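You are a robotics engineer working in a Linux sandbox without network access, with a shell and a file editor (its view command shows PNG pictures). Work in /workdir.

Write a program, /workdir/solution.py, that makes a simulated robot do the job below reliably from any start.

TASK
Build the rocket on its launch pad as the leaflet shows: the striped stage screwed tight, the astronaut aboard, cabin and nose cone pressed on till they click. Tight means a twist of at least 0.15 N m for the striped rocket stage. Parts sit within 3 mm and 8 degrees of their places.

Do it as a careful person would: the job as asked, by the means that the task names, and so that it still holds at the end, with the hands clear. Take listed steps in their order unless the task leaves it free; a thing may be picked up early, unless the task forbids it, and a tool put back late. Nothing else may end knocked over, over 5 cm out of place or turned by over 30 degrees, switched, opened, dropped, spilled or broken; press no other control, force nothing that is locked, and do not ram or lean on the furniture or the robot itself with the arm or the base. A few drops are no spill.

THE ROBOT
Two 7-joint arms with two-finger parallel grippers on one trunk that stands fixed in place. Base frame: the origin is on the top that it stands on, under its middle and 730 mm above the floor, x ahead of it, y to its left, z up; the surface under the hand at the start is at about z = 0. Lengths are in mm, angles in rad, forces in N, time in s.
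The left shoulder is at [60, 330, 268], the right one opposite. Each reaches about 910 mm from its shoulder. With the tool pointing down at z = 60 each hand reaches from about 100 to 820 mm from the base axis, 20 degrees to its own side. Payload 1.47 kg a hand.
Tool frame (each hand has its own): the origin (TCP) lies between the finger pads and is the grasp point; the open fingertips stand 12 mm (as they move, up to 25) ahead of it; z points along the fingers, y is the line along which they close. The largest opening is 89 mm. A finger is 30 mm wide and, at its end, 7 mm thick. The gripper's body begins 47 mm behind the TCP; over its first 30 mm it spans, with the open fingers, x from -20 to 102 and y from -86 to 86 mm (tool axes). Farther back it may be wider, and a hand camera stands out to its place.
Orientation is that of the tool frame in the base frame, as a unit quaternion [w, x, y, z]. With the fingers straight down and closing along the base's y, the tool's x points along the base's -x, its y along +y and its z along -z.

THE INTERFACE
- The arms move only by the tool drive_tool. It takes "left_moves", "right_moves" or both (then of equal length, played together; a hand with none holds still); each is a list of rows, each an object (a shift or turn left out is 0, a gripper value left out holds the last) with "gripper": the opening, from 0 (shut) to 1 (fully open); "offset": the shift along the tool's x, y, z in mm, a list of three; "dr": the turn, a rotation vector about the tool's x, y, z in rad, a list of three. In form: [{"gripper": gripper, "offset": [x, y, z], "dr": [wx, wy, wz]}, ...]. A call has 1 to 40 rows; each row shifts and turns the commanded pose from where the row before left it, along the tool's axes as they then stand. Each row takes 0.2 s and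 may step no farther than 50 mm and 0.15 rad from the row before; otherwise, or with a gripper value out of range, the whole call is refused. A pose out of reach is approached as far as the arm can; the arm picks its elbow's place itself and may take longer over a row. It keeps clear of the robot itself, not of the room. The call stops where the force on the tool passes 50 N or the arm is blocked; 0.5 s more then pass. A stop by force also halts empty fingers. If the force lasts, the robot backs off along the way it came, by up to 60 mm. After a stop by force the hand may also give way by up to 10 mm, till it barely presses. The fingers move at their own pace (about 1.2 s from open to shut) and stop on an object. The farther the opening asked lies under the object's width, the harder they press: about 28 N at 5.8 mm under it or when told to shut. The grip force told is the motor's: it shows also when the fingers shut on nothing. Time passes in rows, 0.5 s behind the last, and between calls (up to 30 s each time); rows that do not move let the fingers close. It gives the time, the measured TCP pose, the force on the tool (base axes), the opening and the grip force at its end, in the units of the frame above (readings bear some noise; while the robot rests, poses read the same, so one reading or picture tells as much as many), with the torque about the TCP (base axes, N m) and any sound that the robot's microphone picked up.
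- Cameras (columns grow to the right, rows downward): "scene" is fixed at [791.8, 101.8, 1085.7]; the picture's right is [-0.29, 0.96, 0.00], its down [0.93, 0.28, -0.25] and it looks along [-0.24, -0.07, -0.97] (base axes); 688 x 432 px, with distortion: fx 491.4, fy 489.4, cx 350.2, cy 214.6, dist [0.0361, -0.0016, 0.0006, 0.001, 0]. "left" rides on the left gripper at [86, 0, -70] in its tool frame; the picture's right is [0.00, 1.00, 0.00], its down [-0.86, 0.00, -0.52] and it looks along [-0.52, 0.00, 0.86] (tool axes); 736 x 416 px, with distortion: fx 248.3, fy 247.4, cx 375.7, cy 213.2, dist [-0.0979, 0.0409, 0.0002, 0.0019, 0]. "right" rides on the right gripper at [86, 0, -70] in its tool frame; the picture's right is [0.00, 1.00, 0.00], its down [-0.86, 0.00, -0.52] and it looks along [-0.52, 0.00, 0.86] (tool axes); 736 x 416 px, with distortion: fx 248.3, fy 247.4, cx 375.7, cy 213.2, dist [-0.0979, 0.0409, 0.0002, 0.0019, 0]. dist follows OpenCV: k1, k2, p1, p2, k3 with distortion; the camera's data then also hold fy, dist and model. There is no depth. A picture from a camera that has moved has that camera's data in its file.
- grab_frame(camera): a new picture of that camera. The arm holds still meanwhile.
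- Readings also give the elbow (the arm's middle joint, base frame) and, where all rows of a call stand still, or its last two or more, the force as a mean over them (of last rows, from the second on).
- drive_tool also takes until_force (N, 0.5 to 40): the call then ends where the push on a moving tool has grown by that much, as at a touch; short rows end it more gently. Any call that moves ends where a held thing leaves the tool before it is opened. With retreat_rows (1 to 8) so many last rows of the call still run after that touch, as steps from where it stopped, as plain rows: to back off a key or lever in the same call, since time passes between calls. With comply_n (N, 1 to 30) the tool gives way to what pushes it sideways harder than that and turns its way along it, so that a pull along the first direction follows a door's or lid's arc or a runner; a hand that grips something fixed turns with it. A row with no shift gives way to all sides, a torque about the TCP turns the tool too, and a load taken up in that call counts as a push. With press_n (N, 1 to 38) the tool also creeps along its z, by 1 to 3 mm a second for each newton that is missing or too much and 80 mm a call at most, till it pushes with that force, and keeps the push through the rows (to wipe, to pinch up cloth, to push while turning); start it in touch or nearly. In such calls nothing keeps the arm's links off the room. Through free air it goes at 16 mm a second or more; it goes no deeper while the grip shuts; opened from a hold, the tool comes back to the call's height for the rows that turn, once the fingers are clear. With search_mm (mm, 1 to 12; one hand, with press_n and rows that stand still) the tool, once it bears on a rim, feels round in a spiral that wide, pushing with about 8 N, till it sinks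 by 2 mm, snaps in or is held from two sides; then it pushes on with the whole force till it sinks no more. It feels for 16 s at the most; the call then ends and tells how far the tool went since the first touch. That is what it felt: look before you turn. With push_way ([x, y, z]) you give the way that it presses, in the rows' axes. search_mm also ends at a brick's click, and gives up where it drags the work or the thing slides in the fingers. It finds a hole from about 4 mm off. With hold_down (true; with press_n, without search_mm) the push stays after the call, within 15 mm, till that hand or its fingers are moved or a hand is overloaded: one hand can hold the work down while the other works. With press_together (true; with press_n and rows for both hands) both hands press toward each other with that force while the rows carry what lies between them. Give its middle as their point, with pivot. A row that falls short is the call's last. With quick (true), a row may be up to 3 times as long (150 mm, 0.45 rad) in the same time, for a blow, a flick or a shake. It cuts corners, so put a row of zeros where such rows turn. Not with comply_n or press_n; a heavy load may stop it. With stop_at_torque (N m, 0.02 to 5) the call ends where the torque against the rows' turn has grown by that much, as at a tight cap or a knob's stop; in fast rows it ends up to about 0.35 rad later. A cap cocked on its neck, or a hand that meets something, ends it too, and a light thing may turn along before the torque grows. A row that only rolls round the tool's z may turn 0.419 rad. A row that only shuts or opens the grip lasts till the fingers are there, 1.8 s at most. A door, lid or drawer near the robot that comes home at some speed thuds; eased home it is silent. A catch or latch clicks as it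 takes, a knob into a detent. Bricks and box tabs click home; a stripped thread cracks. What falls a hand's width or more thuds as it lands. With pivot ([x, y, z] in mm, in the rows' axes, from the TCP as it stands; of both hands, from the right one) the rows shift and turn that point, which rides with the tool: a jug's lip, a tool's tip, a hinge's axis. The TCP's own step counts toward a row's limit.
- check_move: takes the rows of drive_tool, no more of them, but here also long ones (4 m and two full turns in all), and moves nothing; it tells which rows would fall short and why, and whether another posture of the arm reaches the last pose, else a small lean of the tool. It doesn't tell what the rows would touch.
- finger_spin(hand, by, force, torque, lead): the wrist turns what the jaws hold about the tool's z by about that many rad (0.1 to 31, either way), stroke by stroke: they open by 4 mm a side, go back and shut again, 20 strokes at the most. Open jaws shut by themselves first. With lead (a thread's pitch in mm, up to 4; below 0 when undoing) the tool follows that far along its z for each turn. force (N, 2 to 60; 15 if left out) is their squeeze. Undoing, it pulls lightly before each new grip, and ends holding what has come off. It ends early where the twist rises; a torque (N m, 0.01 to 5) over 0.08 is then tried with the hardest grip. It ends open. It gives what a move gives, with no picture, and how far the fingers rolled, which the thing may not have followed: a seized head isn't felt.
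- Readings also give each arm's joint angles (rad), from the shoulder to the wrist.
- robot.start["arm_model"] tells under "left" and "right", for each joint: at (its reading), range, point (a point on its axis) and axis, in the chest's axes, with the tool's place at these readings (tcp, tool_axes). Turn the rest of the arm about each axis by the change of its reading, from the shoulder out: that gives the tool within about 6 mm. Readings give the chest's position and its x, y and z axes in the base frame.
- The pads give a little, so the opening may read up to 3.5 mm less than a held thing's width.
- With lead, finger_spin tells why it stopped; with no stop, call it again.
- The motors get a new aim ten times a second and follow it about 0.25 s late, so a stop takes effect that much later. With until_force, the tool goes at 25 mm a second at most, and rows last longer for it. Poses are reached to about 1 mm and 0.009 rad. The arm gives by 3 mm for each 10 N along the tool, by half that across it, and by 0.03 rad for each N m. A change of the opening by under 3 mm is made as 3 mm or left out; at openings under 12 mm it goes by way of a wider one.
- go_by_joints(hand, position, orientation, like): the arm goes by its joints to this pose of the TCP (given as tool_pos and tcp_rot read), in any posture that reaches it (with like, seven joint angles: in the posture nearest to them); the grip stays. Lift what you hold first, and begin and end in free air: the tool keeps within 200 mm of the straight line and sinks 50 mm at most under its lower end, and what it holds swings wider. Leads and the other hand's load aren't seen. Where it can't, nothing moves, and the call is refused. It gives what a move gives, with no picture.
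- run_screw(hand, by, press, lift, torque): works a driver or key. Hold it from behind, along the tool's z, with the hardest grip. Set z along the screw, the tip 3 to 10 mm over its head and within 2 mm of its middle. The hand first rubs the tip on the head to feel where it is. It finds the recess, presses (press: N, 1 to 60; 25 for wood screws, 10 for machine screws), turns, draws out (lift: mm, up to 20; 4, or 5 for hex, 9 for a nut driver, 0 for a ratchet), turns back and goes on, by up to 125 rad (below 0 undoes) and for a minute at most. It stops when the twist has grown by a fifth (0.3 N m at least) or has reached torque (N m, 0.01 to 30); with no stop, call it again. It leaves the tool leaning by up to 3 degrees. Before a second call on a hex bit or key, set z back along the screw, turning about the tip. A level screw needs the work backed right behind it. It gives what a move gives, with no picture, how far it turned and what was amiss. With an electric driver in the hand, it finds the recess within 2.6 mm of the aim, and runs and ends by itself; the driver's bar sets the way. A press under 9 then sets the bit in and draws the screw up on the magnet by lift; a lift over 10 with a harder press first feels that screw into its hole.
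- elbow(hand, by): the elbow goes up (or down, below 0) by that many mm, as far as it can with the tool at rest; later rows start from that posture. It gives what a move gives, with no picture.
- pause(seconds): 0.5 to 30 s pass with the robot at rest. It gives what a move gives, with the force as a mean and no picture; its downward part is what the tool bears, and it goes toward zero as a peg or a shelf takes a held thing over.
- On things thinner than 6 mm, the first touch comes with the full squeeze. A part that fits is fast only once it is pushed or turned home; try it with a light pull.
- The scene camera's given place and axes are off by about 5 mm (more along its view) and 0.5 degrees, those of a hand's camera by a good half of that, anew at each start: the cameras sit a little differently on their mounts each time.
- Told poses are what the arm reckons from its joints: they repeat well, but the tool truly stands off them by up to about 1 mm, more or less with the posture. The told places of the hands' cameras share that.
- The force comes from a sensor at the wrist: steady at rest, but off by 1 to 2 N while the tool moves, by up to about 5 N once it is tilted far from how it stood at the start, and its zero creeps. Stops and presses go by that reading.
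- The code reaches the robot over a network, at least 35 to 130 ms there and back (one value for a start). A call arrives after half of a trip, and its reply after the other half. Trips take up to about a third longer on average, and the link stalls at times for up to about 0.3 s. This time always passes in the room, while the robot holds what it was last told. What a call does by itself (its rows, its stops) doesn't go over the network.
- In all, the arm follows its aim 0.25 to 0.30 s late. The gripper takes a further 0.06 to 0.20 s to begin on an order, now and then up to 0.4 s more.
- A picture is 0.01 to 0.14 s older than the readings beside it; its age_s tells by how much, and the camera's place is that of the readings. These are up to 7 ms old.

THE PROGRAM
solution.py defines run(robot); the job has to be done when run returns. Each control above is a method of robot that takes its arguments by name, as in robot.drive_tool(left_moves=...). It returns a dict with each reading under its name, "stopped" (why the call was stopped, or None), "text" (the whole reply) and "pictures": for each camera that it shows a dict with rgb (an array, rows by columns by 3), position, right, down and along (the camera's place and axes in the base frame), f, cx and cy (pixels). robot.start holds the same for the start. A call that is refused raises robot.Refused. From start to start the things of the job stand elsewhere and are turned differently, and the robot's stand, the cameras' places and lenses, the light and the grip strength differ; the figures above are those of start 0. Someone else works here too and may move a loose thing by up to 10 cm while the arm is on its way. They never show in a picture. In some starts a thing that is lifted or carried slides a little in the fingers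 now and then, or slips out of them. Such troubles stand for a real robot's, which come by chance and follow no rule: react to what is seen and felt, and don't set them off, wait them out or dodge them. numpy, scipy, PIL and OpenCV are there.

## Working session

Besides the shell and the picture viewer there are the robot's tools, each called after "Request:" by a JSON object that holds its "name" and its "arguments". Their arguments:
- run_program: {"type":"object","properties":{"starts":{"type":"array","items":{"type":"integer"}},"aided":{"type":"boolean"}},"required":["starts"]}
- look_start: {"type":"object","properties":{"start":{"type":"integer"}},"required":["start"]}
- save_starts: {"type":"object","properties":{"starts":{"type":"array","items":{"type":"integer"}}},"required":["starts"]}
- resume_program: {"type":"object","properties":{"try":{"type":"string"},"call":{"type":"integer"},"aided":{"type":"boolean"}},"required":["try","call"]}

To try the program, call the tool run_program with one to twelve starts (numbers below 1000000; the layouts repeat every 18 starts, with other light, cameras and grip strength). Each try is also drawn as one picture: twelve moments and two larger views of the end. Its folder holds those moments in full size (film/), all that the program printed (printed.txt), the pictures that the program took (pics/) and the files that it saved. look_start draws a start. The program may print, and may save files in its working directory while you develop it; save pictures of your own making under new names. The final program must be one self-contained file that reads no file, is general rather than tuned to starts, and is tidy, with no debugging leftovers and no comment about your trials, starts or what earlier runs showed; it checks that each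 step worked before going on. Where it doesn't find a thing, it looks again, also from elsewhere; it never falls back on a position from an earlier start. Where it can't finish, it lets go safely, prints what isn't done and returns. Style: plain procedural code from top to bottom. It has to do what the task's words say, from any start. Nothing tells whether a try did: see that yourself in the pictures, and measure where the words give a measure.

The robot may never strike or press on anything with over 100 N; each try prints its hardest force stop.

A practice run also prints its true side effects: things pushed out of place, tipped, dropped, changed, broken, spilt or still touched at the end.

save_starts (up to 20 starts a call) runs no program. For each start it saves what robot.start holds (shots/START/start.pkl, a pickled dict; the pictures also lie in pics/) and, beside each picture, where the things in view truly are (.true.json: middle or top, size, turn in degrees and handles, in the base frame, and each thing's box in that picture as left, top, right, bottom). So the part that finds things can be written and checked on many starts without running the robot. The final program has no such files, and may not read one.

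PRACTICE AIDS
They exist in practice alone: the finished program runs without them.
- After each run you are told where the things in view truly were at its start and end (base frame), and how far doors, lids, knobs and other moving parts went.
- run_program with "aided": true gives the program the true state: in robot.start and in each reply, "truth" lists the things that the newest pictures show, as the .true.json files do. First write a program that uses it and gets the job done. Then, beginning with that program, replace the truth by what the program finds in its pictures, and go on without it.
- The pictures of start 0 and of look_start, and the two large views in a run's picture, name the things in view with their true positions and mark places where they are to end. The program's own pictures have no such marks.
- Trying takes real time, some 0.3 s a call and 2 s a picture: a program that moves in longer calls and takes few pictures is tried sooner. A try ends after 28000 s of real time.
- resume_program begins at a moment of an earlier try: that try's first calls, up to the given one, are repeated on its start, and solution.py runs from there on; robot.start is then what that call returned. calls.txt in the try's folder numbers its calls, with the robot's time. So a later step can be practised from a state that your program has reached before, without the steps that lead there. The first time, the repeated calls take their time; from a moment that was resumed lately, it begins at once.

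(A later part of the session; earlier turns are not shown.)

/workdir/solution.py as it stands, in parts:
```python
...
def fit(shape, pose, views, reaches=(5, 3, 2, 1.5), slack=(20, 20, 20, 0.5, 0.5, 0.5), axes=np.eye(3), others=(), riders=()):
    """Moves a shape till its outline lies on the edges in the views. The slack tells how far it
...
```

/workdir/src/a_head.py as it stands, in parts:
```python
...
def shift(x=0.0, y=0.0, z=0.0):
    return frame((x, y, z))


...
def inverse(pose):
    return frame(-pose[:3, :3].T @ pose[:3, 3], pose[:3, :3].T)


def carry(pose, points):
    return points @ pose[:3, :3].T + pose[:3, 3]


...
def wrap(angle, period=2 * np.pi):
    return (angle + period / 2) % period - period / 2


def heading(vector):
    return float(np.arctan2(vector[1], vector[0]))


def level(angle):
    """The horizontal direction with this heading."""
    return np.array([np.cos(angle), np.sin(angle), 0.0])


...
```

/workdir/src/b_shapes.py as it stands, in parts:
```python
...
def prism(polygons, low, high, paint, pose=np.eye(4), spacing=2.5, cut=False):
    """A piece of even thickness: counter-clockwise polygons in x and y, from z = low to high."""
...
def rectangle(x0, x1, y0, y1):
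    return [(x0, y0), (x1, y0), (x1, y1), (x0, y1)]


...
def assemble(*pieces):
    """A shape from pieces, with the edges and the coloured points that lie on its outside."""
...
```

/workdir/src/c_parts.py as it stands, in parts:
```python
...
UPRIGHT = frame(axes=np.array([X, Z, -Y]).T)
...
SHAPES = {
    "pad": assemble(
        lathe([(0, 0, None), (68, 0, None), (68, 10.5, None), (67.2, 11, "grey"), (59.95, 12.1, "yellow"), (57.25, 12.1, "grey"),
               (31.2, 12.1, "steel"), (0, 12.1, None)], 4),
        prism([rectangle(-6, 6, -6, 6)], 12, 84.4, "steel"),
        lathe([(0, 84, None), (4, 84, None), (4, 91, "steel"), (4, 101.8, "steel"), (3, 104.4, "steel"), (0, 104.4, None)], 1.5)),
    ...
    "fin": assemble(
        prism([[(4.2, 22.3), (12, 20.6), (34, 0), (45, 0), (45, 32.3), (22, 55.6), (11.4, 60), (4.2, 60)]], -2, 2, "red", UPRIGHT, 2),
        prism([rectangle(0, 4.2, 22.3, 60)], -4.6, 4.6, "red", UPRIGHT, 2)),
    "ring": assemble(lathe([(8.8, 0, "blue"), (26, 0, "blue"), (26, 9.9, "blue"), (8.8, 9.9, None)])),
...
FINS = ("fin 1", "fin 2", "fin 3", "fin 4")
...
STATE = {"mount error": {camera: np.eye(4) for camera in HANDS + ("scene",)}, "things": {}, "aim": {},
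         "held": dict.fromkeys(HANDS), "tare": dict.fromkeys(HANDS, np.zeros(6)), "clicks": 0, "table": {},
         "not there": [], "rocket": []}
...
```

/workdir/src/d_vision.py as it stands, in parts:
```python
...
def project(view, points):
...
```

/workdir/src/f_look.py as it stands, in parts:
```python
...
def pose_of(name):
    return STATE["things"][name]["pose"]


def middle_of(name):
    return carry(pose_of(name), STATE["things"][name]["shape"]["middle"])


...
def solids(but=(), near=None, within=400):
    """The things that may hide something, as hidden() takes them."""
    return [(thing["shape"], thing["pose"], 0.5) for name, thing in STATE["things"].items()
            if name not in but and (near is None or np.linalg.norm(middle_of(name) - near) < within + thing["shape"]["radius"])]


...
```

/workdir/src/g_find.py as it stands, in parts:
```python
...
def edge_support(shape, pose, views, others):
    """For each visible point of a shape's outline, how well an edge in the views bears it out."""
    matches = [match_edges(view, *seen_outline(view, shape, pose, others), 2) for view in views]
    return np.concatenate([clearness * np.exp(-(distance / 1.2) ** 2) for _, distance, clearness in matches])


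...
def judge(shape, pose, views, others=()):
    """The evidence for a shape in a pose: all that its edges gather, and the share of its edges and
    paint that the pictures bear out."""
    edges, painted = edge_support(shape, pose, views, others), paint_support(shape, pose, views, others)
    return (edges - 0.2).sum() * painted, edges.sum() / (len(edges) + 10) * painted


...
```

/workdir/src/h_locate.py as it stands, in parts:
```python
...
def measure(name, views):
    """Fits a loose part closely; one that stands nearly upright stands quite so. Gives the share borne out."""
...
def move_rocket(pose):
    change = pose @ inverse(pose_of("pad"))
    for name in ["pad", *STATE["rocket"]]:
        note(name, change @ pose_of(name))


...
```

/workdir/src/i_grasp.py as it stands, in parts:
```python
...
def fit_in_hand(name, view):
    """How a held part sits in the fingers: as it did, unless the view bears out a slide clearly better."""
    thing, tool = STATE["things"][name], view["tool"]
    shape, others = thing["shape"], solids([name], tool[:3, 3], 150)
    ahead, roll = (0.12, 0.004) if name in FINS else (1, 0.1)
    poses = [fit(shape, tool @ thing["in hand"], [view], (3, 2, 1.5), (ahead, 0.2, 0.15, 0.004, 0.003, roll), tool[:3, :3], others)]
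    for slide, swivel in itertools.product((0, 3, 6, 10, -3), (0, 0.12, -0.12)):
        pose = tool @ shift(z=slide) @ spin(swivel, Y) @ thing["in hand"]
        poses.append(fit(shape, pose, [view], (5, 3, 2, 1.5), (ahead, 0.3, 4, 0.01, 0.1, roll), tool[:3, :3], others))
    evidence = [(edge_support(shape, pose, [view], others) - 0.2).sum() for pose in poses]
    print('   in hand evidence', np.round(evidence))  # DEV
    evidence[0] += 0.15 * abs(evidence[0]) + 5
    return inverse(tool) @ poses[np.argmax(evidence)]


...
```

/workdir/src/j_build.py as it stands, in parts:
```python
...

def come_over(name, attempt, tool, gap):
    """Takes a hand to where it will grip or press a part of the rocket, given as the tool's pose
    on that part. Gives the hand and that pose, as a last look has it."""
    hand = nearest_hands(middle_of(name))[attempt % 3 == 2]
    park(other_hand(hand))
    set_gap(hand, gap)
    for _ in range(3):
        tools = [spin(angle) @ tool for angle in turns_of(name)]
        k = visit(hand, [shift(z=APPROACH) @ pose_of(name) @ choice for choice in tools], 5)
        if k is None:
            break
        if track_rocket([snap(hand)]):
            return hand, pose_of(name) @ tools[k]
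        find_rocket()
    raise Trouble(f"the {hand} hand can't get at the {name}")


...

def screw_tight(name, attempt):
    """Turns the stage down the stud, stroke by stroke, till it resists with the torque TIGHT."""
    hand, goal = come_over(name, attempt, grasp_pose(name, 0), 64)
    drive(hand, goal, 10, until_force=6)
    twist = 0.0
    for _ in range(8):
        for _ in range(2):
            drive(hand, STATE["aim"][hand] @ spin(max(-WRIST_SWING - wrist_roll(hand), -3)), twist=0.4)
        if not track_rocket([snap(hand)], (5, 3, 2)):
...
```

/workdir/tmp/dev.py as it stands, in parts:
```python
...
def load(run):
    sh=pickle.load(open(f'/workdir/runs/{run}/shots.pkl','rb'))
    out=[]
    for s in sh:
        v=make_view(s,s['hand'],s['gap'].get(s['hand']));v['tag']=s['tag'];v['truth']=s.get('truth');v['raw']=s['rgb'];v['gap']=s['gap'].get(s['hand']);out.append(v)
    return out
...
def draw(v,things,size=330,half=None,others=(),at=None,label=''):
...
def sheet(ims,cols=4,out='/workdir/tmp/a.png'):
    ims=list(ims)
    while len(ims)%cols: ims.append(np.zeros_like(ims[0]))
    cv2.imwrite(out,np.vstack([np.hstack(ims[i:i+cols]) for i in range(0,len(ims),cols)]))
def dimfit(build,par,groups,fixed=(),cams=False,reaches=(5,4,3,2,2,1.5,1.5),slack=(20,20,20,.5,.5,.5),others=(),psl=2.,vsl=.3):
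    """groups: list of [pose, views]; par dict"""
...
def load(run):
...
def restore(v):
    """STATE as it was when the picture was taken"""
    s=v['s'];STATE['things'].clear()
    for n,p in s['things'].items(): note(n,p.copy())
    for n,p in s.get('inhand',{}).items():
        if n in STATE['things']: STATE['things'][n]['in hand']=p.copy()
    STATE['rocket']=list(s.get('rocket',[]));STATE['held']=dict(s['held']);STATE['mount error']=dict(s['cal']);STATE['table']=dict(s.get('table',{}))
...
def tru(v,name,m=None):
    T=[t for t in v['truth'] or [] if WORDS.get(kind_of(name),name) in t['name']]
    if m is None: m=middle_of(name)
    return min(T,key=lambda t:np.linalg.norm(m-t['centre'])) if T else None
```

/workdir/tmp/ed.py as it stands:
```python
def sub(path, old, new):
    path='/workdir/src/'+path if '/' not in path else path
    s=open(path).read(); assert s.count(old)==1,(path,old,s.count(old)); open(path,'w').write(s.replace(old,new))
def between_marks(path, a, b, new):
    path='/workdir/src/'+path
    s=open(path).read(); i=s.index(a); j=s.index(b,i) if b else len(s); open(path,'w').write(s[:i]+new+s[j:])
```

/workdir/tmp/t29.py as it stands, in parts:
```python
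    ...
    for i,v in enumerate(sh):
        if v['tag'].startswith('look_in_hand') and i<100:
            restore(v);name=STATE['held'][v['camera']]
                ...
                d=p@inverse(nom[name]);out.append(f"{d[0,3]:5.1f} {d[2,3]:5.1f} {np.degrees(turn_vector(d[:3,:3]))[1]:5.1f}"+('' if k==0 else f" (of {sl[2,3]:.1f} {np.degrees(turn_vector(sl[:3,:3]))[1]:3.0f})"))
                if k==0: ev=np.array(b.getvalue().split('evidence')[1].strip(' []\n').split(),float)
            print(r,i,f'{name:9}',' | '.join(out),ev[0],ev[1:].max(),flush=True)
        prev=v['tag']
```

View /workdir/tmp/a.png

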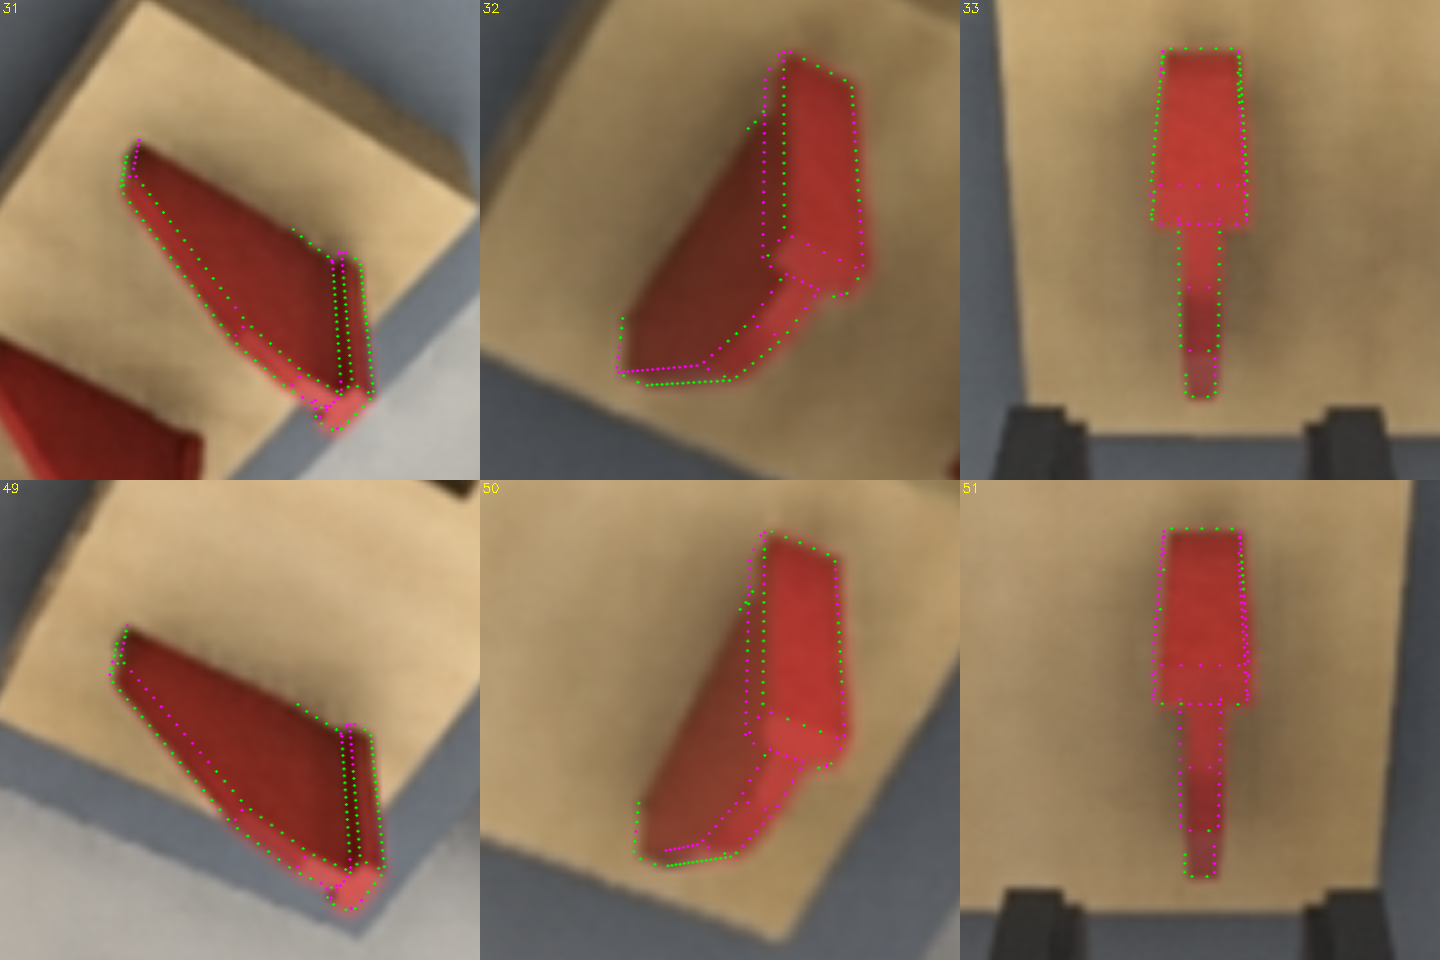

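```bash
cd /workdir && cat > tmp/t32.py <<'E'
exec(open('/workdir/tmp/dev.py').read())
def build(t,w,z0,z1,b,x1,zb,x2,zt,x3):
    return assemble(prism([[(t, z0), (12, 20.6), (34, 0), (45, 0), (45, zb), (x2, zt), (x3, z1), (t, z1)]], -b, b, "red", UPRIGHT, 2),
        prism([rectangle(0, t, z0, z1)], -w, w, "red", UPRIGHT, 2))
for r in ('020_start22','020_start23'):
    sh=load(r);groups=[]
    for i,v in enumerate(sh):
        if v['tag'].startswith('pick_up:fin'):
            restore(v);n=v['tag'][8:];vs=sh[i-2:i+1]
            for u in vs: u['blockers']=u['blockers']+solids([n],middle_of(n),100)
            h=sh[i+1];ih=h['s']['inhand'][n]
            # in-hand view, carried back to the grasp
            p=h['s'];u_,_,w_=np.linalg.svd(np.array([p["right"], p["down"], p["along"]], float).T)
            restore(v);measure(n,vs);pose=pose_of(n)
            D=shift(z=-35)
            g=dict(h);g['told']=D@h['told'];g['blockers']=[(a,D@b,c) for a,b,c in h['blockers']]
            groups.append([pose,vs+[g]])
    par=dict(t=4.2,w=4.6,z0=22.3,z1=60,b=2,x1=0,zb=32.3,x2=22,zt=55.6,x3=11.4)
    S=dimfit(build,par,groups,fixed=('x1',),reaches=(3,3,2,2,1.5,1.5))
    ims=[draw(v,[(S,groups[0][0])],360) for v in groups[0][1]]+[draw(v,[(S,groups[-1][0])],360) for v in groups[-1][1]]
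    sheet(ims,4,'/workdir/tmp/%s.png'%('a' if r[-1]=='2' else 'b'))
E
python3 tmp/t32.py
```

```text
{'t': 3.78, 'w': 4.64, 'z0': 23.23, 'z1': 60.33, 'b': 2.08, 'x1': 0.0, 'zb': 32.93, 'x2': 22.16, 'zt': 55.85, 'x3': 11.38} mad px 0.328 view shifts rms [0.11 0.09 0.06]
  pose [588.42 150.93  13.74] axis [-0.    0.03  1.  ] yaw 93.2
  pose [538.3  147.93  13.85] axis [-0.    0.04  1.  ] yaw 93.2
  pose [435.67 282.78  -5.34] axis [0.53 0.01 0.85] yaw 179.9
  pose [488.19 144.96  14.39] axis [0.   0.04 1.  ] yaw 93.1
  pose [435.52 283.6   -4.96] axis [0.53 0.   0.85] yaw -180.0
  pose [438.18 142.29  14.06] axis [-0.    0.04  1.  ] yaw 93.3
{'t': 4.21, 'w': 4.64, 'z0': 23.94, 'z1': 61.17, 'b': 2.02, 'x1': 0.0, 'zb': 33.14, 'x2': 21.83, 'zt': 56.69, 'x3': 10.82} mad px 0.267 view shifts rms [0.07 0.07 0.05]
  pose [543.68 214.74  13.77] axis [0.01 0.03 1.  ] yaw 92.2
  pose [494.   213.42  13.73] axis [0.   0.03 1.  ] yaw 92.1
  pose [443.87 211.39  13.61] axis [0.   0.03 1.  ] yaw 92.3
  pose [393.91 210.05  13.69] axis [0.   0.03 1.  ] yaw 91.9
```

View /workdir/tmp/b.png

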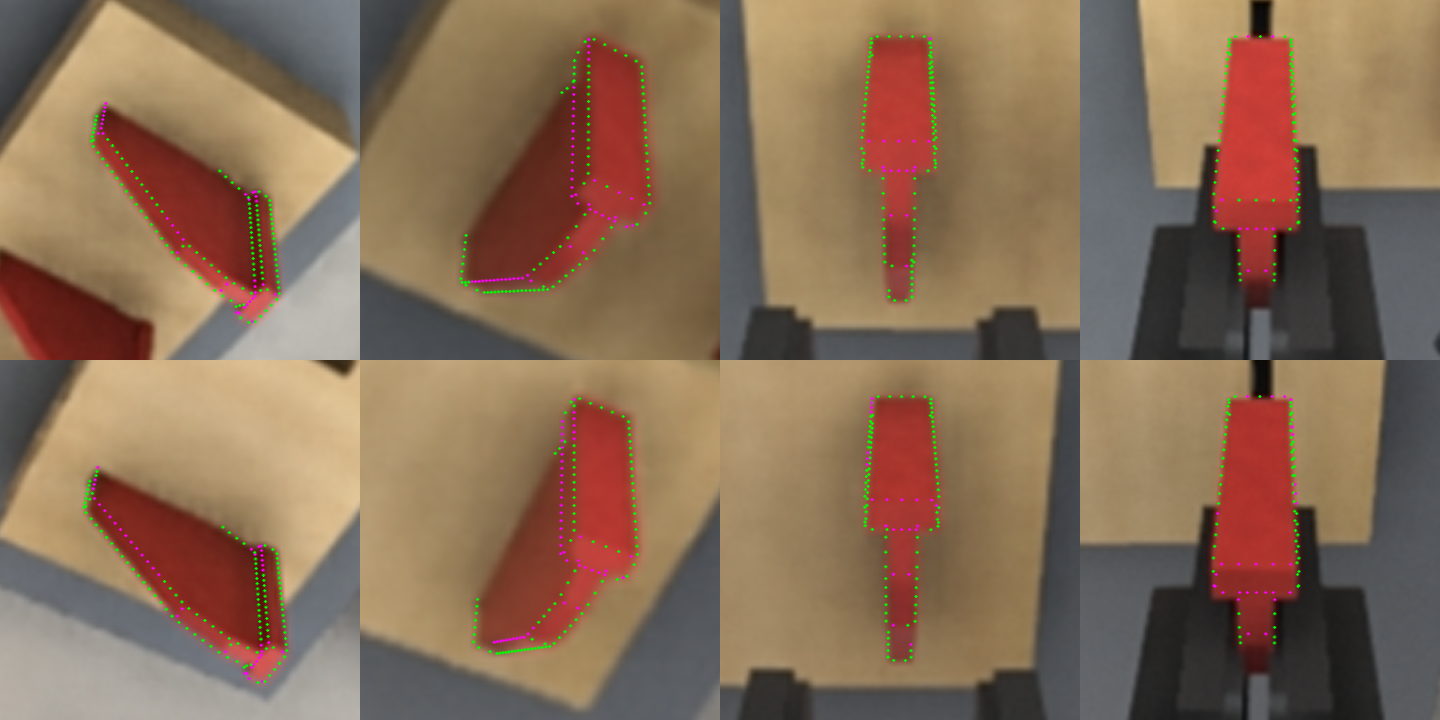

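```bash
cd /workdir && python3 - <<'E'
exec(open('tmp/ed.py').read())
sub('c_parts.py','''        prism([[(4.2, 22.3), (12, 20.6), (34, 0), (45, 0), (45, 32.3), (22, 55.6), (11.4, 60), (4.2, 60)]], -2, 2, "red", UPRIGHT, 2),
        prism([rectangle(0, 4.2, 22.3, 60)], -4.6, 4.6, "red", UPRIGHT, 2)),''','''        prism([[(4.1, 22.8), (12, 20.6), (34, 0), (45, 0), (45, 32.3), (22, 55.6), (11.2, 60.2), (4.1, 60.2)]], -2.05, 2.05, "red", UPRIGHT, 2),
        prism([rectangle(0, 4.1, 22.8, 60.2)], -4.68, 4.68, "red", UPRIGHT, 2)),''')
sub('i_grasp.py','''    return inverse(tool) @ poses[np.argmax(evidence)]
''','''    best = poses[np.argmax(evidence)]
    pixels = np.abs(project(view, carry(best, shape["corners"])) - project(view, carry(poses[0], shape["corners"]))).max()
    print('   pixels', pixels)  # DEV
    return inverse(tool) @ (poses[0] if name in FINS and pixels < 4.5 else best)
''')
s=open('tmp/t29.py').read()
s=s.replace("ev=np.array(b.getvalue().split('evidence')[1].strip(' []\\n').split(),float)","ev=np.array(b.getvalue().split('evidence')[1].split('pixels')[0].strip(' []\\n').split(),float);px=float(b.getvalue().split('pixels')[1])").replace("ev[1:].max(),","ev[1:].max(),round(px,1),").replace("and i<100","and i<100 and 'fin' in v['tag']")
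open('tmp/t29.py','w').write(s)
E
export OMP_NUM_THREADS=1; (python3 tmp/t29.py 020_start22) > tmp/o1.txt 2>&1 & python3 tmp/t29.py 020_start23 > tmp/o2.txt 2>&1; wait; cat tmp/o1.txt tmp/o2.txt | cut -c10-170
```

```text
22 34 fin 1      -0.0  -0.0   0.0 |   0.4  -2.9  -2.3 (of 8.7   2) |   0.5  -4.2  -2.1 (of 4.2   2) 31.0 39.0 0.0
22 35 fin 1      -0.0  -0.0  -0.0 |   0.0  -1.8  -1.0 (of 4.9   2) |   0.1  -2.6  -2.2 (of 7.3   3) 33.0 42.0 0.0
22 36 fin 1      -0.0  -0.0  -0.0 |   1.2  -3.0  -1.1 (of 7.5  -2) |   0.5  -2.1  -0.7 (of 2.9  -1) 33.0 43.0 3.1
22 41 fin 2      -0.0  -0.0  -0.0 |   0.5  -2.3  -0.7 (of 3.8   0) |   0.5  -5.4  -4.6 (of 5.4   5) 33.0 39.0 0.0
22 42 fin 2      -0.0  -0.0   0.0 |   1.0  -2.3   0.1 (of 7.1  -1) |   0.2  -3.1  -1.0 (of 3.1   1) 36.0 42.0 0.0
22 43 fin 2      -0.0  -0.0  -0.0 |   0.2  -2.7  -1.0 (of 6.4  -2) |  -0.1  -1.1   1.1 (of 8.4   3) 35.0 40.0 0.0
22 44 fin 2      -0.0  -0.0   0.0 |   0.0  -2.5  -0.3 (of 5.2   1) |   0.4  -2.1   0.9 (of 8.0  -3) 35.0 41.0 0.0
22 48 fin 2      -0.0  -0.0   0.0 |   0.5   0.2  -5.4 (of 7.9  -0) |   0.9  -0.4  -5.5 (of 7.3  -2) 34.0 41.0 0.0
22 49 fin 2      -0.0  -0.0   0.0 |  -0.5  -0.3  -0.2 (of 6.8   1) |  -0.1  -0.0  -2.3 (of 7.6  -2) 35.0 42.0 0.0
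22 54 fin 3      -0.0  -0.0   0.0 |   0.3  -0.2   0.4 (of 8.0   4) |   0.8  -1.4  -0.9 (of 5.3  -1) 36.0 38.0 0.0
22 55 fin 3      -0.0  -0.0   0.0 |   1.0  -0.9   0.5 (of 6.5  -5) |   1.0  -1.1   0.2 (of 4.0  -2) 39.0 40.0 0.0
22 56 fin 3      -0.0  -0.0   0.0 |   0.8  -2.3  -1.7 (of 7.6  -8) |   0.1  -0.2   0.7 (of 5.4  -1) 38.0 40.0 0.0
22 57 fin 3      -0.0  -0.0   0.0 |   0.9  -2.9  -2.6 (of 6.1   1) |   0.8  -2.9  -2.8 (of 8.4  -7) 38.0 39.0 0.0
22 61 fin 3      -0.0  -0.0   0.0 |  -0.7  -0.5  -0.7 (of 6.6   4) |  -0.3  -0.8  -0.6 (of 3.5  -5) 34.0 44.0 0.0
22 62 fin 3      -0.0  -0.0   0.0 |  -1.3   0.5   0.2 (of 7.8  -3) |  -0.6  -0.6  -0.3 (of 4.2   2) 32.0 43.0 2.5
22 63 fin 3      -0.0  -0.0   0.0 |   0.2  -1.6  -0.8 (of 4.8  -0) |   0.4  -0.4   1.8 (of 4.9 -10) 32.0 43.0 3.0
22 68 fin 4       0.0   0.0  -0.0 |   0.5  -0.9  -1.4 (of 4.7  -7) |   0.9  -0.7  -0.3 (of 5.0   4) 38.0 38.0 0.0
22 69 fin 4       0.0   0.0  -0.0 |   0.4   0.0  -0.0 (of 7.7   6) |  -0.1   0.5   0.1 (of 3.4  -7) 40.0 42.0 0.0
23 34 fin 1      -0.0  -0.0   0.0 |   0.6  -2.5  -2.7 (of 8.7   2) |   0.4  -1.7  -1.7 (of 4.2   2) 44.0 44.0 0.0
23 35 fin 1      -0.1  -0.1   0.0 |  -0.2  -0.4  -0.4 (of 4.9   2) |  -0.6   0.1  -0.4 (of 7.3   3) 46.0 47.0 0.0
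23 40 fin 2      -0.0  -0.0   0.0 |   0.9  -2.0  -0.4 (of 7.5  -2) |   0.3  -1.2  -0.2 (of 2.9  -1) 39.0 44.0 0.0
23 41 fin 2      -0.0  -0.0   0.0 |   0.4  -1.4  -0.4 (of 3.8   0) |   0.9  -2.1  -0.6 (of 5.4   5) 44.0 48.0 0.0
23 46 fin 3      -0.0  -0.0   0.0 |   0.4  -3.3  -3.3 (of 7.1  -1) |   0.2  -3.1  -1.0 (of 3.1   1) 38.0 46.0 0.0
23 47 fin 3      -0.0  -0.0   0.0 |  -0.2  -0.7   0.1 (of 6.4  -2) |   0.3  -1.4  -0.1 (of 8.4   3) 41.0 48.0 0.0
23 52 fin 4       0.0   0.0  -0.0 |   0.5  -2.2  -1.4 (of 5.2   1) |   0.4  -0.9   0.8 (of 8.0  -3) 39.0 45.0 0.0
23 53 fin 4       0.0   0.0  -0.0 |  -0.3   0.0   1.0 (of 7.9  -0) |   0.2  -0.7   0.8 (of 7.3  -2) 45.0 48.0 0.0
```

```bash
cd /workdir && cat > tmp/t33.py <<'E'
exec(open('/workdir/tmp/dev.py').read())
rng=np.random.default_rng(0)
def stats(views):
    names = ["pad", *STATE["rocket"]]
    riders = [(STATE["things"][name]["shape"], inverse(pose_of("pad")) @ pose_of(name)) for name in names[1:]]
    others = solids(names, middle_of("pad"), 150)
    pose = fit(SHAPES["pad"], pose_of("pad"), views, (8,5,3,2), (6, 6, 0.4, 0.001, 0.001, 0.08), others=others, riders=riders)
    group = [(SHAPES["pad"], pose, 0.5)] + [(shape, pose @ offset, 0.5) for shape, offset in riders]
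    e=np.concatenate([edge_support(s,p,views,group[:k]+group[k+1:]+others) for k,(s,p,_) in enumerate(group)])
    return pose,judge(SHAPES["pad"], pose, views, group[1:] + others)[1],e.sum()/(len(e)+10)
r=sys.argv[1];sh=load(r)
if r.endswith('22'): print([ (i,tru(sh[i],'cabin',np.zeros(3))) for i in (104,105)])
for i,v in enumerate(sh[:95]):
    if v['tag'].split(':')[0] in ('put_on','come_over','screw_tight') or v['tag'].startswith('look_in') and not sh[i-1]['tag'].startswith('pick_up'):
        restore(v);p0,a,b=stats([v]);o=[f'{a:.2f} {b:.2f} yaw {np.degrees(wrap(heading(p0[:3,0])-heading(pose_of("pad")[:3,0]))):4.1f}']
        for d in (4,8,15,40,80):
            restore(v);move_rocket(shift(*d*level(rng.uniform(0,6.3)))@pose_of('pad'));p,a,b=stats([v]);o.append(f'{a:.2f} {b:.2f} e{np.linalg.norm((p-p0)[:3,3]):3.0f}')
        print(i,f"{v['tag']:20}",' | '.join(o),flush=True)
E
export OMP_NUM_THREADS=1; (python3 tmp/t33.py 020_start22) > tmp/o1.txt 2>&1 & python3 tmp/t33.py 020_start23 > tmp/o2.txt 2>&1; wait; cat tmp/o1.txt tmp/o2.txt | cut -c1-400
```

```text
[(104, {'name': 'rocket cabin', 'centre': [595.0, 292.0, 32.0], 'size': [48.0, 48.0, 40.0], 'yaw': 96.0, 'tilt': 0, 'foot_top_z': [12.0, 52.0]}), (105, {'name': 'rocket cabin', 'centre': [528.0, 299.0, 32.0], 'size': [48.0, 48.0, 40.0], 'yaw': 95.0, 'tilt': 0, 'foot_top_z': [12.0, 52.0]})]
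23 look_in_hand:nozzle  0.56 0.60 yaw -0.1 | 0.56 0.60 e  0 | 0.11 0.17 e 10 | 0.10 0.15 e 13 | 0.02 0.05 e 41 | 0.01 0.03 e 83
24 put_on:nozzle        0.51 0.59 yaw  0.4 | 0.51 0.59 e  0 | 0.15 0.23 e  4 | 0.07 0.13 e 13 | 0.01 0.04 e 38 | 0.01 0.03 e 79
29 look_in_hand:tail    0.55 0.55 yaw -1.9 | 0.55 0.55 e  0 | 0.10 0.17 e  8 | 0.05 0.09 e 13 | 0.02 0.06 e 40 | 0.00 0.03 e 81
30 put_on:tail          0.50 0.58 yaw  0.8 | 0.41 0.47 e  1 | 0.08 0.17 e  7 | 0.05 0.14 e 16 | 0.01 0.07 e 38 | 0.01 0.05 e 81
35 look_in_hand:fin 1   0.43 0.48 yaw -0.9 | 0.26 0.27 e  1 | 0.05 0.12 e  7 | 0.03 0.08 e 14 | 0.01 0.03 e 39 | 0.00 0.02 e 81
36 look_in_hand:fin 1   0.43 0.49 yaw  0.1 | 0.16 0.19 e  2 | 0.06 0.12 e  7 | 0.03 0.07 e 15 | 0.01 0.03 e 40 | 0.00 0.02 e 80
37 put_on:fin 1         0.43 0.52 yaw  0.1 | 0.26 0.28 e  1 | 0.05 0.10 e  8 | 0.04 0.09 e 14 | 0.01 0.03 e 40 | 0.01 0.04 e 81
42 look_in_hand:fin 2   0.39 0.48 yaw  0.0 | 0.07 0.13 e  4 | 0.05 0.11 e  7 | 0.03 0.06 e 14 | 0.01 0.03 e 40 | 0.00 0.03 e 79
43 look_in_hand:fin 2   0.40 0.49 yaw -1.8 | 0.39 0.39 e  0 | 0.05 0.10 e  8 | 0.03 0.09 e 15 | 0.01 0.02 e 41 | 0.01 0.03 e 82
44 look_in_hand:fin 2   0.40 0.49 yaw  2.1 | 0.40 0.49 e  0 | 0.05 0.10 e  9 | 0.03 0.09 e 15 | 0.01 0.03 e 40 | 0.00 0.01 e 78
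49 look_in_hand:fin 2   0.39 0.49 yaw -0.2 | 0.39 0.49 e  0 | 0.05 0.11 e 10 | 0.03 0.08 e 14 | 0.01 0.02 e 41 | 0.00 0.02 e 82
50 put_on:fin 2         0.36 0.49 yaw  0.0 | 0.13 0.15 e  3 | 0.05 0.11 e  8 | 0.03 0.06 e 15 | 0.00 0.02 e 41 | 0.00 0.03 e 80
55 look_in_hand:fin 3   0.34 0.48 yaw -0.5 | 0.05 0.14 e  6 | 0.05 0.13 e  8 | 0.02 0.10 e 14 | 0.01 0.04 e 41 | 0.00 0.02 e 82
56 look_in_hand:fin 3   0.36 0.50 yaw  2.3 | 0.36 0.50 e  0 | 0.04 0.09 e  9 | 0.02 0.09 e 13 | 0.01 0.02 e 40 | 0.00 0.03 e 81
57 look_in_hand:fin 3   0.36 0.50 yaw -1.6 | 0.15 0.17 e  2 | 0.04 0.12 e  8 | 0.02 0.09 e 15 | 0.01 0.08 e 39 | 0.00 0.03 e 80
62 look_in_hand:fin 3   0.33 0.49 yaw  2.6 | 0.10 0.15 e  3 | 0.05 0.11 e  7 | 0.02 0.10 e 13 | 0.01 0.07 e 39 | 0.00 0.03 e 81
63 look_in_hand:fin 3   0.35 0.50 yaw -2.7 | 0.09 0.13 e  3 | 0.04 0.11 e  8 | 0.02 0.08 e 16 | 0.01 0.04 e 38 | 0.00 0.03 e 80
64 put_on:fin 3         0.33 0.50 yaw -0.1 | 0.08 0.12 e  3 | 0.04 0.10 e  7 | 0.01 0.07 e 15 | 0.01 0.04 e 41 | 0.00 0.01 e 79
69 look_in_hand:fin 4   0.28 0.52 yaw  0.1 | 0.08 0.15 e  2 | 0.03 0.14 e  6 | 0.01 0.06 e 15 | 0.01 0.06 e 37 | 0.00 0.03 e 78
70 put_on:fin 4         0.29 0.52 yaw -0.1 | 0.06 0.15 e  4 | 0.04 0.11 e  8 | 0.02 0.08 e 14 | 0.01 0.04 e 37 | 0.01 0.03 e 81
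75 look_in_hand:ring    0.33 0.59 yaw  0.1 | 0.33 0.59 e  0 | 0.05 0.16 e  7 | 0.03 0.13 e 14 | 0.01 0.06 e 39 | 0.00 0.04 e 82
76 put_on:ring          0.33 0.59 yaw  0.0 | 0.33 0.59 e  0 | 0.03 0.18 e  6 | 0.02 0.12 e 14 | 0.00 0.06 e 40 | 0.00 0.03 e 80
81 look_in_hand:stage   0.35 0.57 yaw -0.0 | 0.35 0.57 e  0 | 0.04 0.17 e  7 | 0.02 0.12 e 14 | 0.02 0.07 e 39 | 0.00 0.04 e 78
82 put_on:stage         0.33 0.60 yaw  0.1 | 0.33 0.60 e  0 | 0.05 0.18 e  6 | 0.04 0.17 e 13 | 0.00 0.07 e 41 | 0.00 0.04 e 80
83 come_over:stage      0.35 0.51 yaw -0.0 | 0.33 0.49 e  0 | 0.04 0.23 e  4 | 0.03 0.12 e 15 | 0.01 0.09 e 42 | 0.00 0.07 e 81
84 screw_tight:stage    0.37 0.51 yaw -0.5 | 0.11 0.19 e  2 | 0.03 0.17 e  6 | 0.03 0.06 e 14 | 0.01 0.08 e 40 | 0.01 0.05 e 81
85 screw_tight:stage    0.37 0.51 yaw  0.0 | 0.34 0.46 e  1 | 0.05 0.19 e  6 | 0.03 0.06 e 13 | 0.00 0.09 e 40 | 0.01 0.05 e 81
86 screw_tight:stage    0.37 0.52 yaw  0.0 | 0.36 0.50 e  0 | 0.04 0.13 e  6 | 0.04 0.08 e 14 | 0.01 0.07 e 40 | 0.00 0.04 e 81
87 screw_tight:stage    0.37 0.53 yaw  0.0 | 0.36 0.52 e  0 | 0.04 0.16 e  6 | 0.02 0.07 e 14 | 0.01 0.07 e 38 | 0.00 0.06 e 81
88 screw_tight:stage    0.36 0.54 yaw  0.2 | 0.36 0.55 e  1 | 0.03 0.20 e  5 | 0.02 0.08 e 12 | 0.01 0.07 e 41 | 0.00 0.04 e 81
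89 screw_tight:stage    0.34 0.53 yaw  1.3 | 0.34 0.53 e  0 | 0.07 0.24 e  4 | 0.04 0.08 e 11 | 0.01 0.07 e 42 | 0.02 0.08 e 81
94 look_in_hand:cabin   0.19 0.38 yaw  1.6 | 0.26 0.39 e  1 | 0.07 0.18 e  6 | 0.03 0.10 e 11 | 0.00 0.09 e 41 | 0.00 0.04 e 79
23 look_in_hand:nozzle  0.58 0.65 yaw  0.6 | 0.58 0.65 e  0 | 0.10 0.17 e  8 | 0.09 0.14 e 13 | 0.03 0.06 e 38 | 0.01 0.04 e 79
24 put_on:nozzle        0.56 0.62 yaw  0.0 | 0.53 0.60 e  0 | 0.15 0.24 e  5 | 0.06 0.12 e 14 | 0.03 0.08 e 41 | 0.01 0.02 e 79
29 look_in_hand:tail    0.56 0.60 yaw  0.3 | 0.56 0.60 e  0 | 0.11 0.17 e 10 | 0.08 0.12 e 11 | 0.02 0.07 e 40 | 0.01 0.05 e 83
30 put_on:tail          0.55 0.59 yaw -0.5 | 0.54 0.59 e  0 | 0.07 0.16 e  8 | 0.05 0.11 e 13 | 0.03 0.08 e 39 | 0.01 0.03 e 79
35 look_in_hand:fin 1   0.53 0.54 yaw  0.8 | 0.17 0.20 e  2 | 0.07 0.14 e  8 | 0.04 0.08 e 15 | 0.01 0.03 e 40 | 0.00 0.01 e 81
36 put_on:fin 1         0.53 0.58 yaw -0.4 | 0.25 0.26 e  1 | 0.07 0.14 e  7 | 0.05 0.09 e 14 | 0.01 0.03 e 38 | 0.00 0.01 e 81
41 look_in_hand:fin 2   0.45 0.54 yaw -0.1 | 0.45 0.54 e  0 | 0.06 0.12 e  7 | 0.03 0.07 e 15 | 0.01 0.03 e 38 | 0.01 0.08 e 82
42 put_on:fin 2         0.44 0.54 yaw -0.3 | 0.08 0.14 e  4 | 0.08 0.14 e  8 | 0.04 0.08 e 15 | 0.01 0.05 e 38 | 0.00 0.02 e 79
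47 look_in_hand:fin 3   0.38 0.52 yaw  0.3 | 0.14 0.23 e  3 | 0.05 0.11 e  7 | 0.04 0.10 e 15 | 0.01 0.03 e 40 | 0.01 0.03 e 81
48 put_on:fin 3         0.38 0.54 yaw  0.2 | 0.11 0.16 e  3 | 0.05 0.12 e  7 | 0.03 0.07 e 14 | 0.01 0.07 e 40 | 0.00 0.02 e 81
53 look_in_hand:fin 4   0.31 0.54 yaw  0.1 | 0.11 0.22 e  3 | 0.04 0.12 e  8 | 0.02 0.09 e 15 | 0.01 0.05 e 42 | 0.00 0.05 e 80
54 put_on:fin 4         0.30 0.55 yaw -0.4 | 0.05 0.16 e  5 | 0.05 0.12 e  7 | 0.01 0.07 e 15 | 0.01 0.06 e 41 | 0.00 0.02 e 80
59 look_in_hand:ring    0.33 0.61 yaw  0.2 | 0.33 0.61 e  0 | 0.05 0.16 e  8 | 0.05 0.13 e 15 | 0.01 0.12 e 41 | 0.00 0.05 e 81
60 put_on:ring          0.38 0.63 yaw -0.1 | 0.38 0.63 e  0 | 0.05 0.19 e  9 | 0.02 0.13 e 14 | 0.01 0.06 e 40 | 0.00 0.04 e 81
65 look_in_hand:stage   0.30 0.61 yaw -0.1 | 0.30 0.61 e  0 | 0.04 0.19 e  7 | 0.04 0.15 e 10 | 0.01 0.08 e 40 | 0.00 0.09 e 79
66 put_on:stage         0.31 0.63 yaw  0.1 | 0.31 0.63 e  0 | 0.06 0.31 e  4 | 0.04 0.17 e 14 | 0.02 0.09 e 40 | 0.00 0.04 e 78
67 come_over:stage      0.32 0.57 yaw  0.1 | 0.31 0.55 e  0 | 0.07 0.34 e  4 | 0.02 0.20 e 14 | 0.01 0.09 e 39 | 0.00 0.09 e 78
68 screw_tight:stage    0.33 0.52 yaw -0.7 | 0.24 0.29 e  3 | 0.04 0.14 e  7 | 0.02 0.11 e 13 | 0.01 0.08 e 41 | 0.01 0.05 e 81
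69 screw_tight:stage    0.34 0.56 yaw  0.0 | 0.13 0.30 e  2 | 0.04 0.19 e  8 | 0.02 0.13 e 16 | 0.02 0.08 e 38 | 0.01 0.12 e 80
70 screw_tight:stage    0.33 0.56 yaw  0.3 | 0.32 0.55 e  0 | 0.04 0.17 e  7 | 0.03 0.13 e 14 | 0.01 0.07 e 38 | 0.01 0.04 e 80
71 screw_tight:stage    0.37 0.62 yaw -0.2 | 0.34 0.47 e  1 | 0.05 0.14 e  7 | 0.03 0.09 e 14 | 0.01 0.09 e 40 | 0.01 0.05 e 82
72 screw_tight:stage    0.36 0.65 yaw  0.1 | 0.36 0.65 e  0 | 0.05 0.16 e  7 | 0.02 0.14 e 14 | 0.01 0.10 e 38 | 0.01 0.05 e 81
73 screw_tight:stage    0.38 0.62 yaw  0.7 | 0.38 0.62 e  0 | 0.05 0.14 e  6 | 0.05 0.16 e 13 | 0.01 0.07 e 39 | 0.00 0.04 e 81
```

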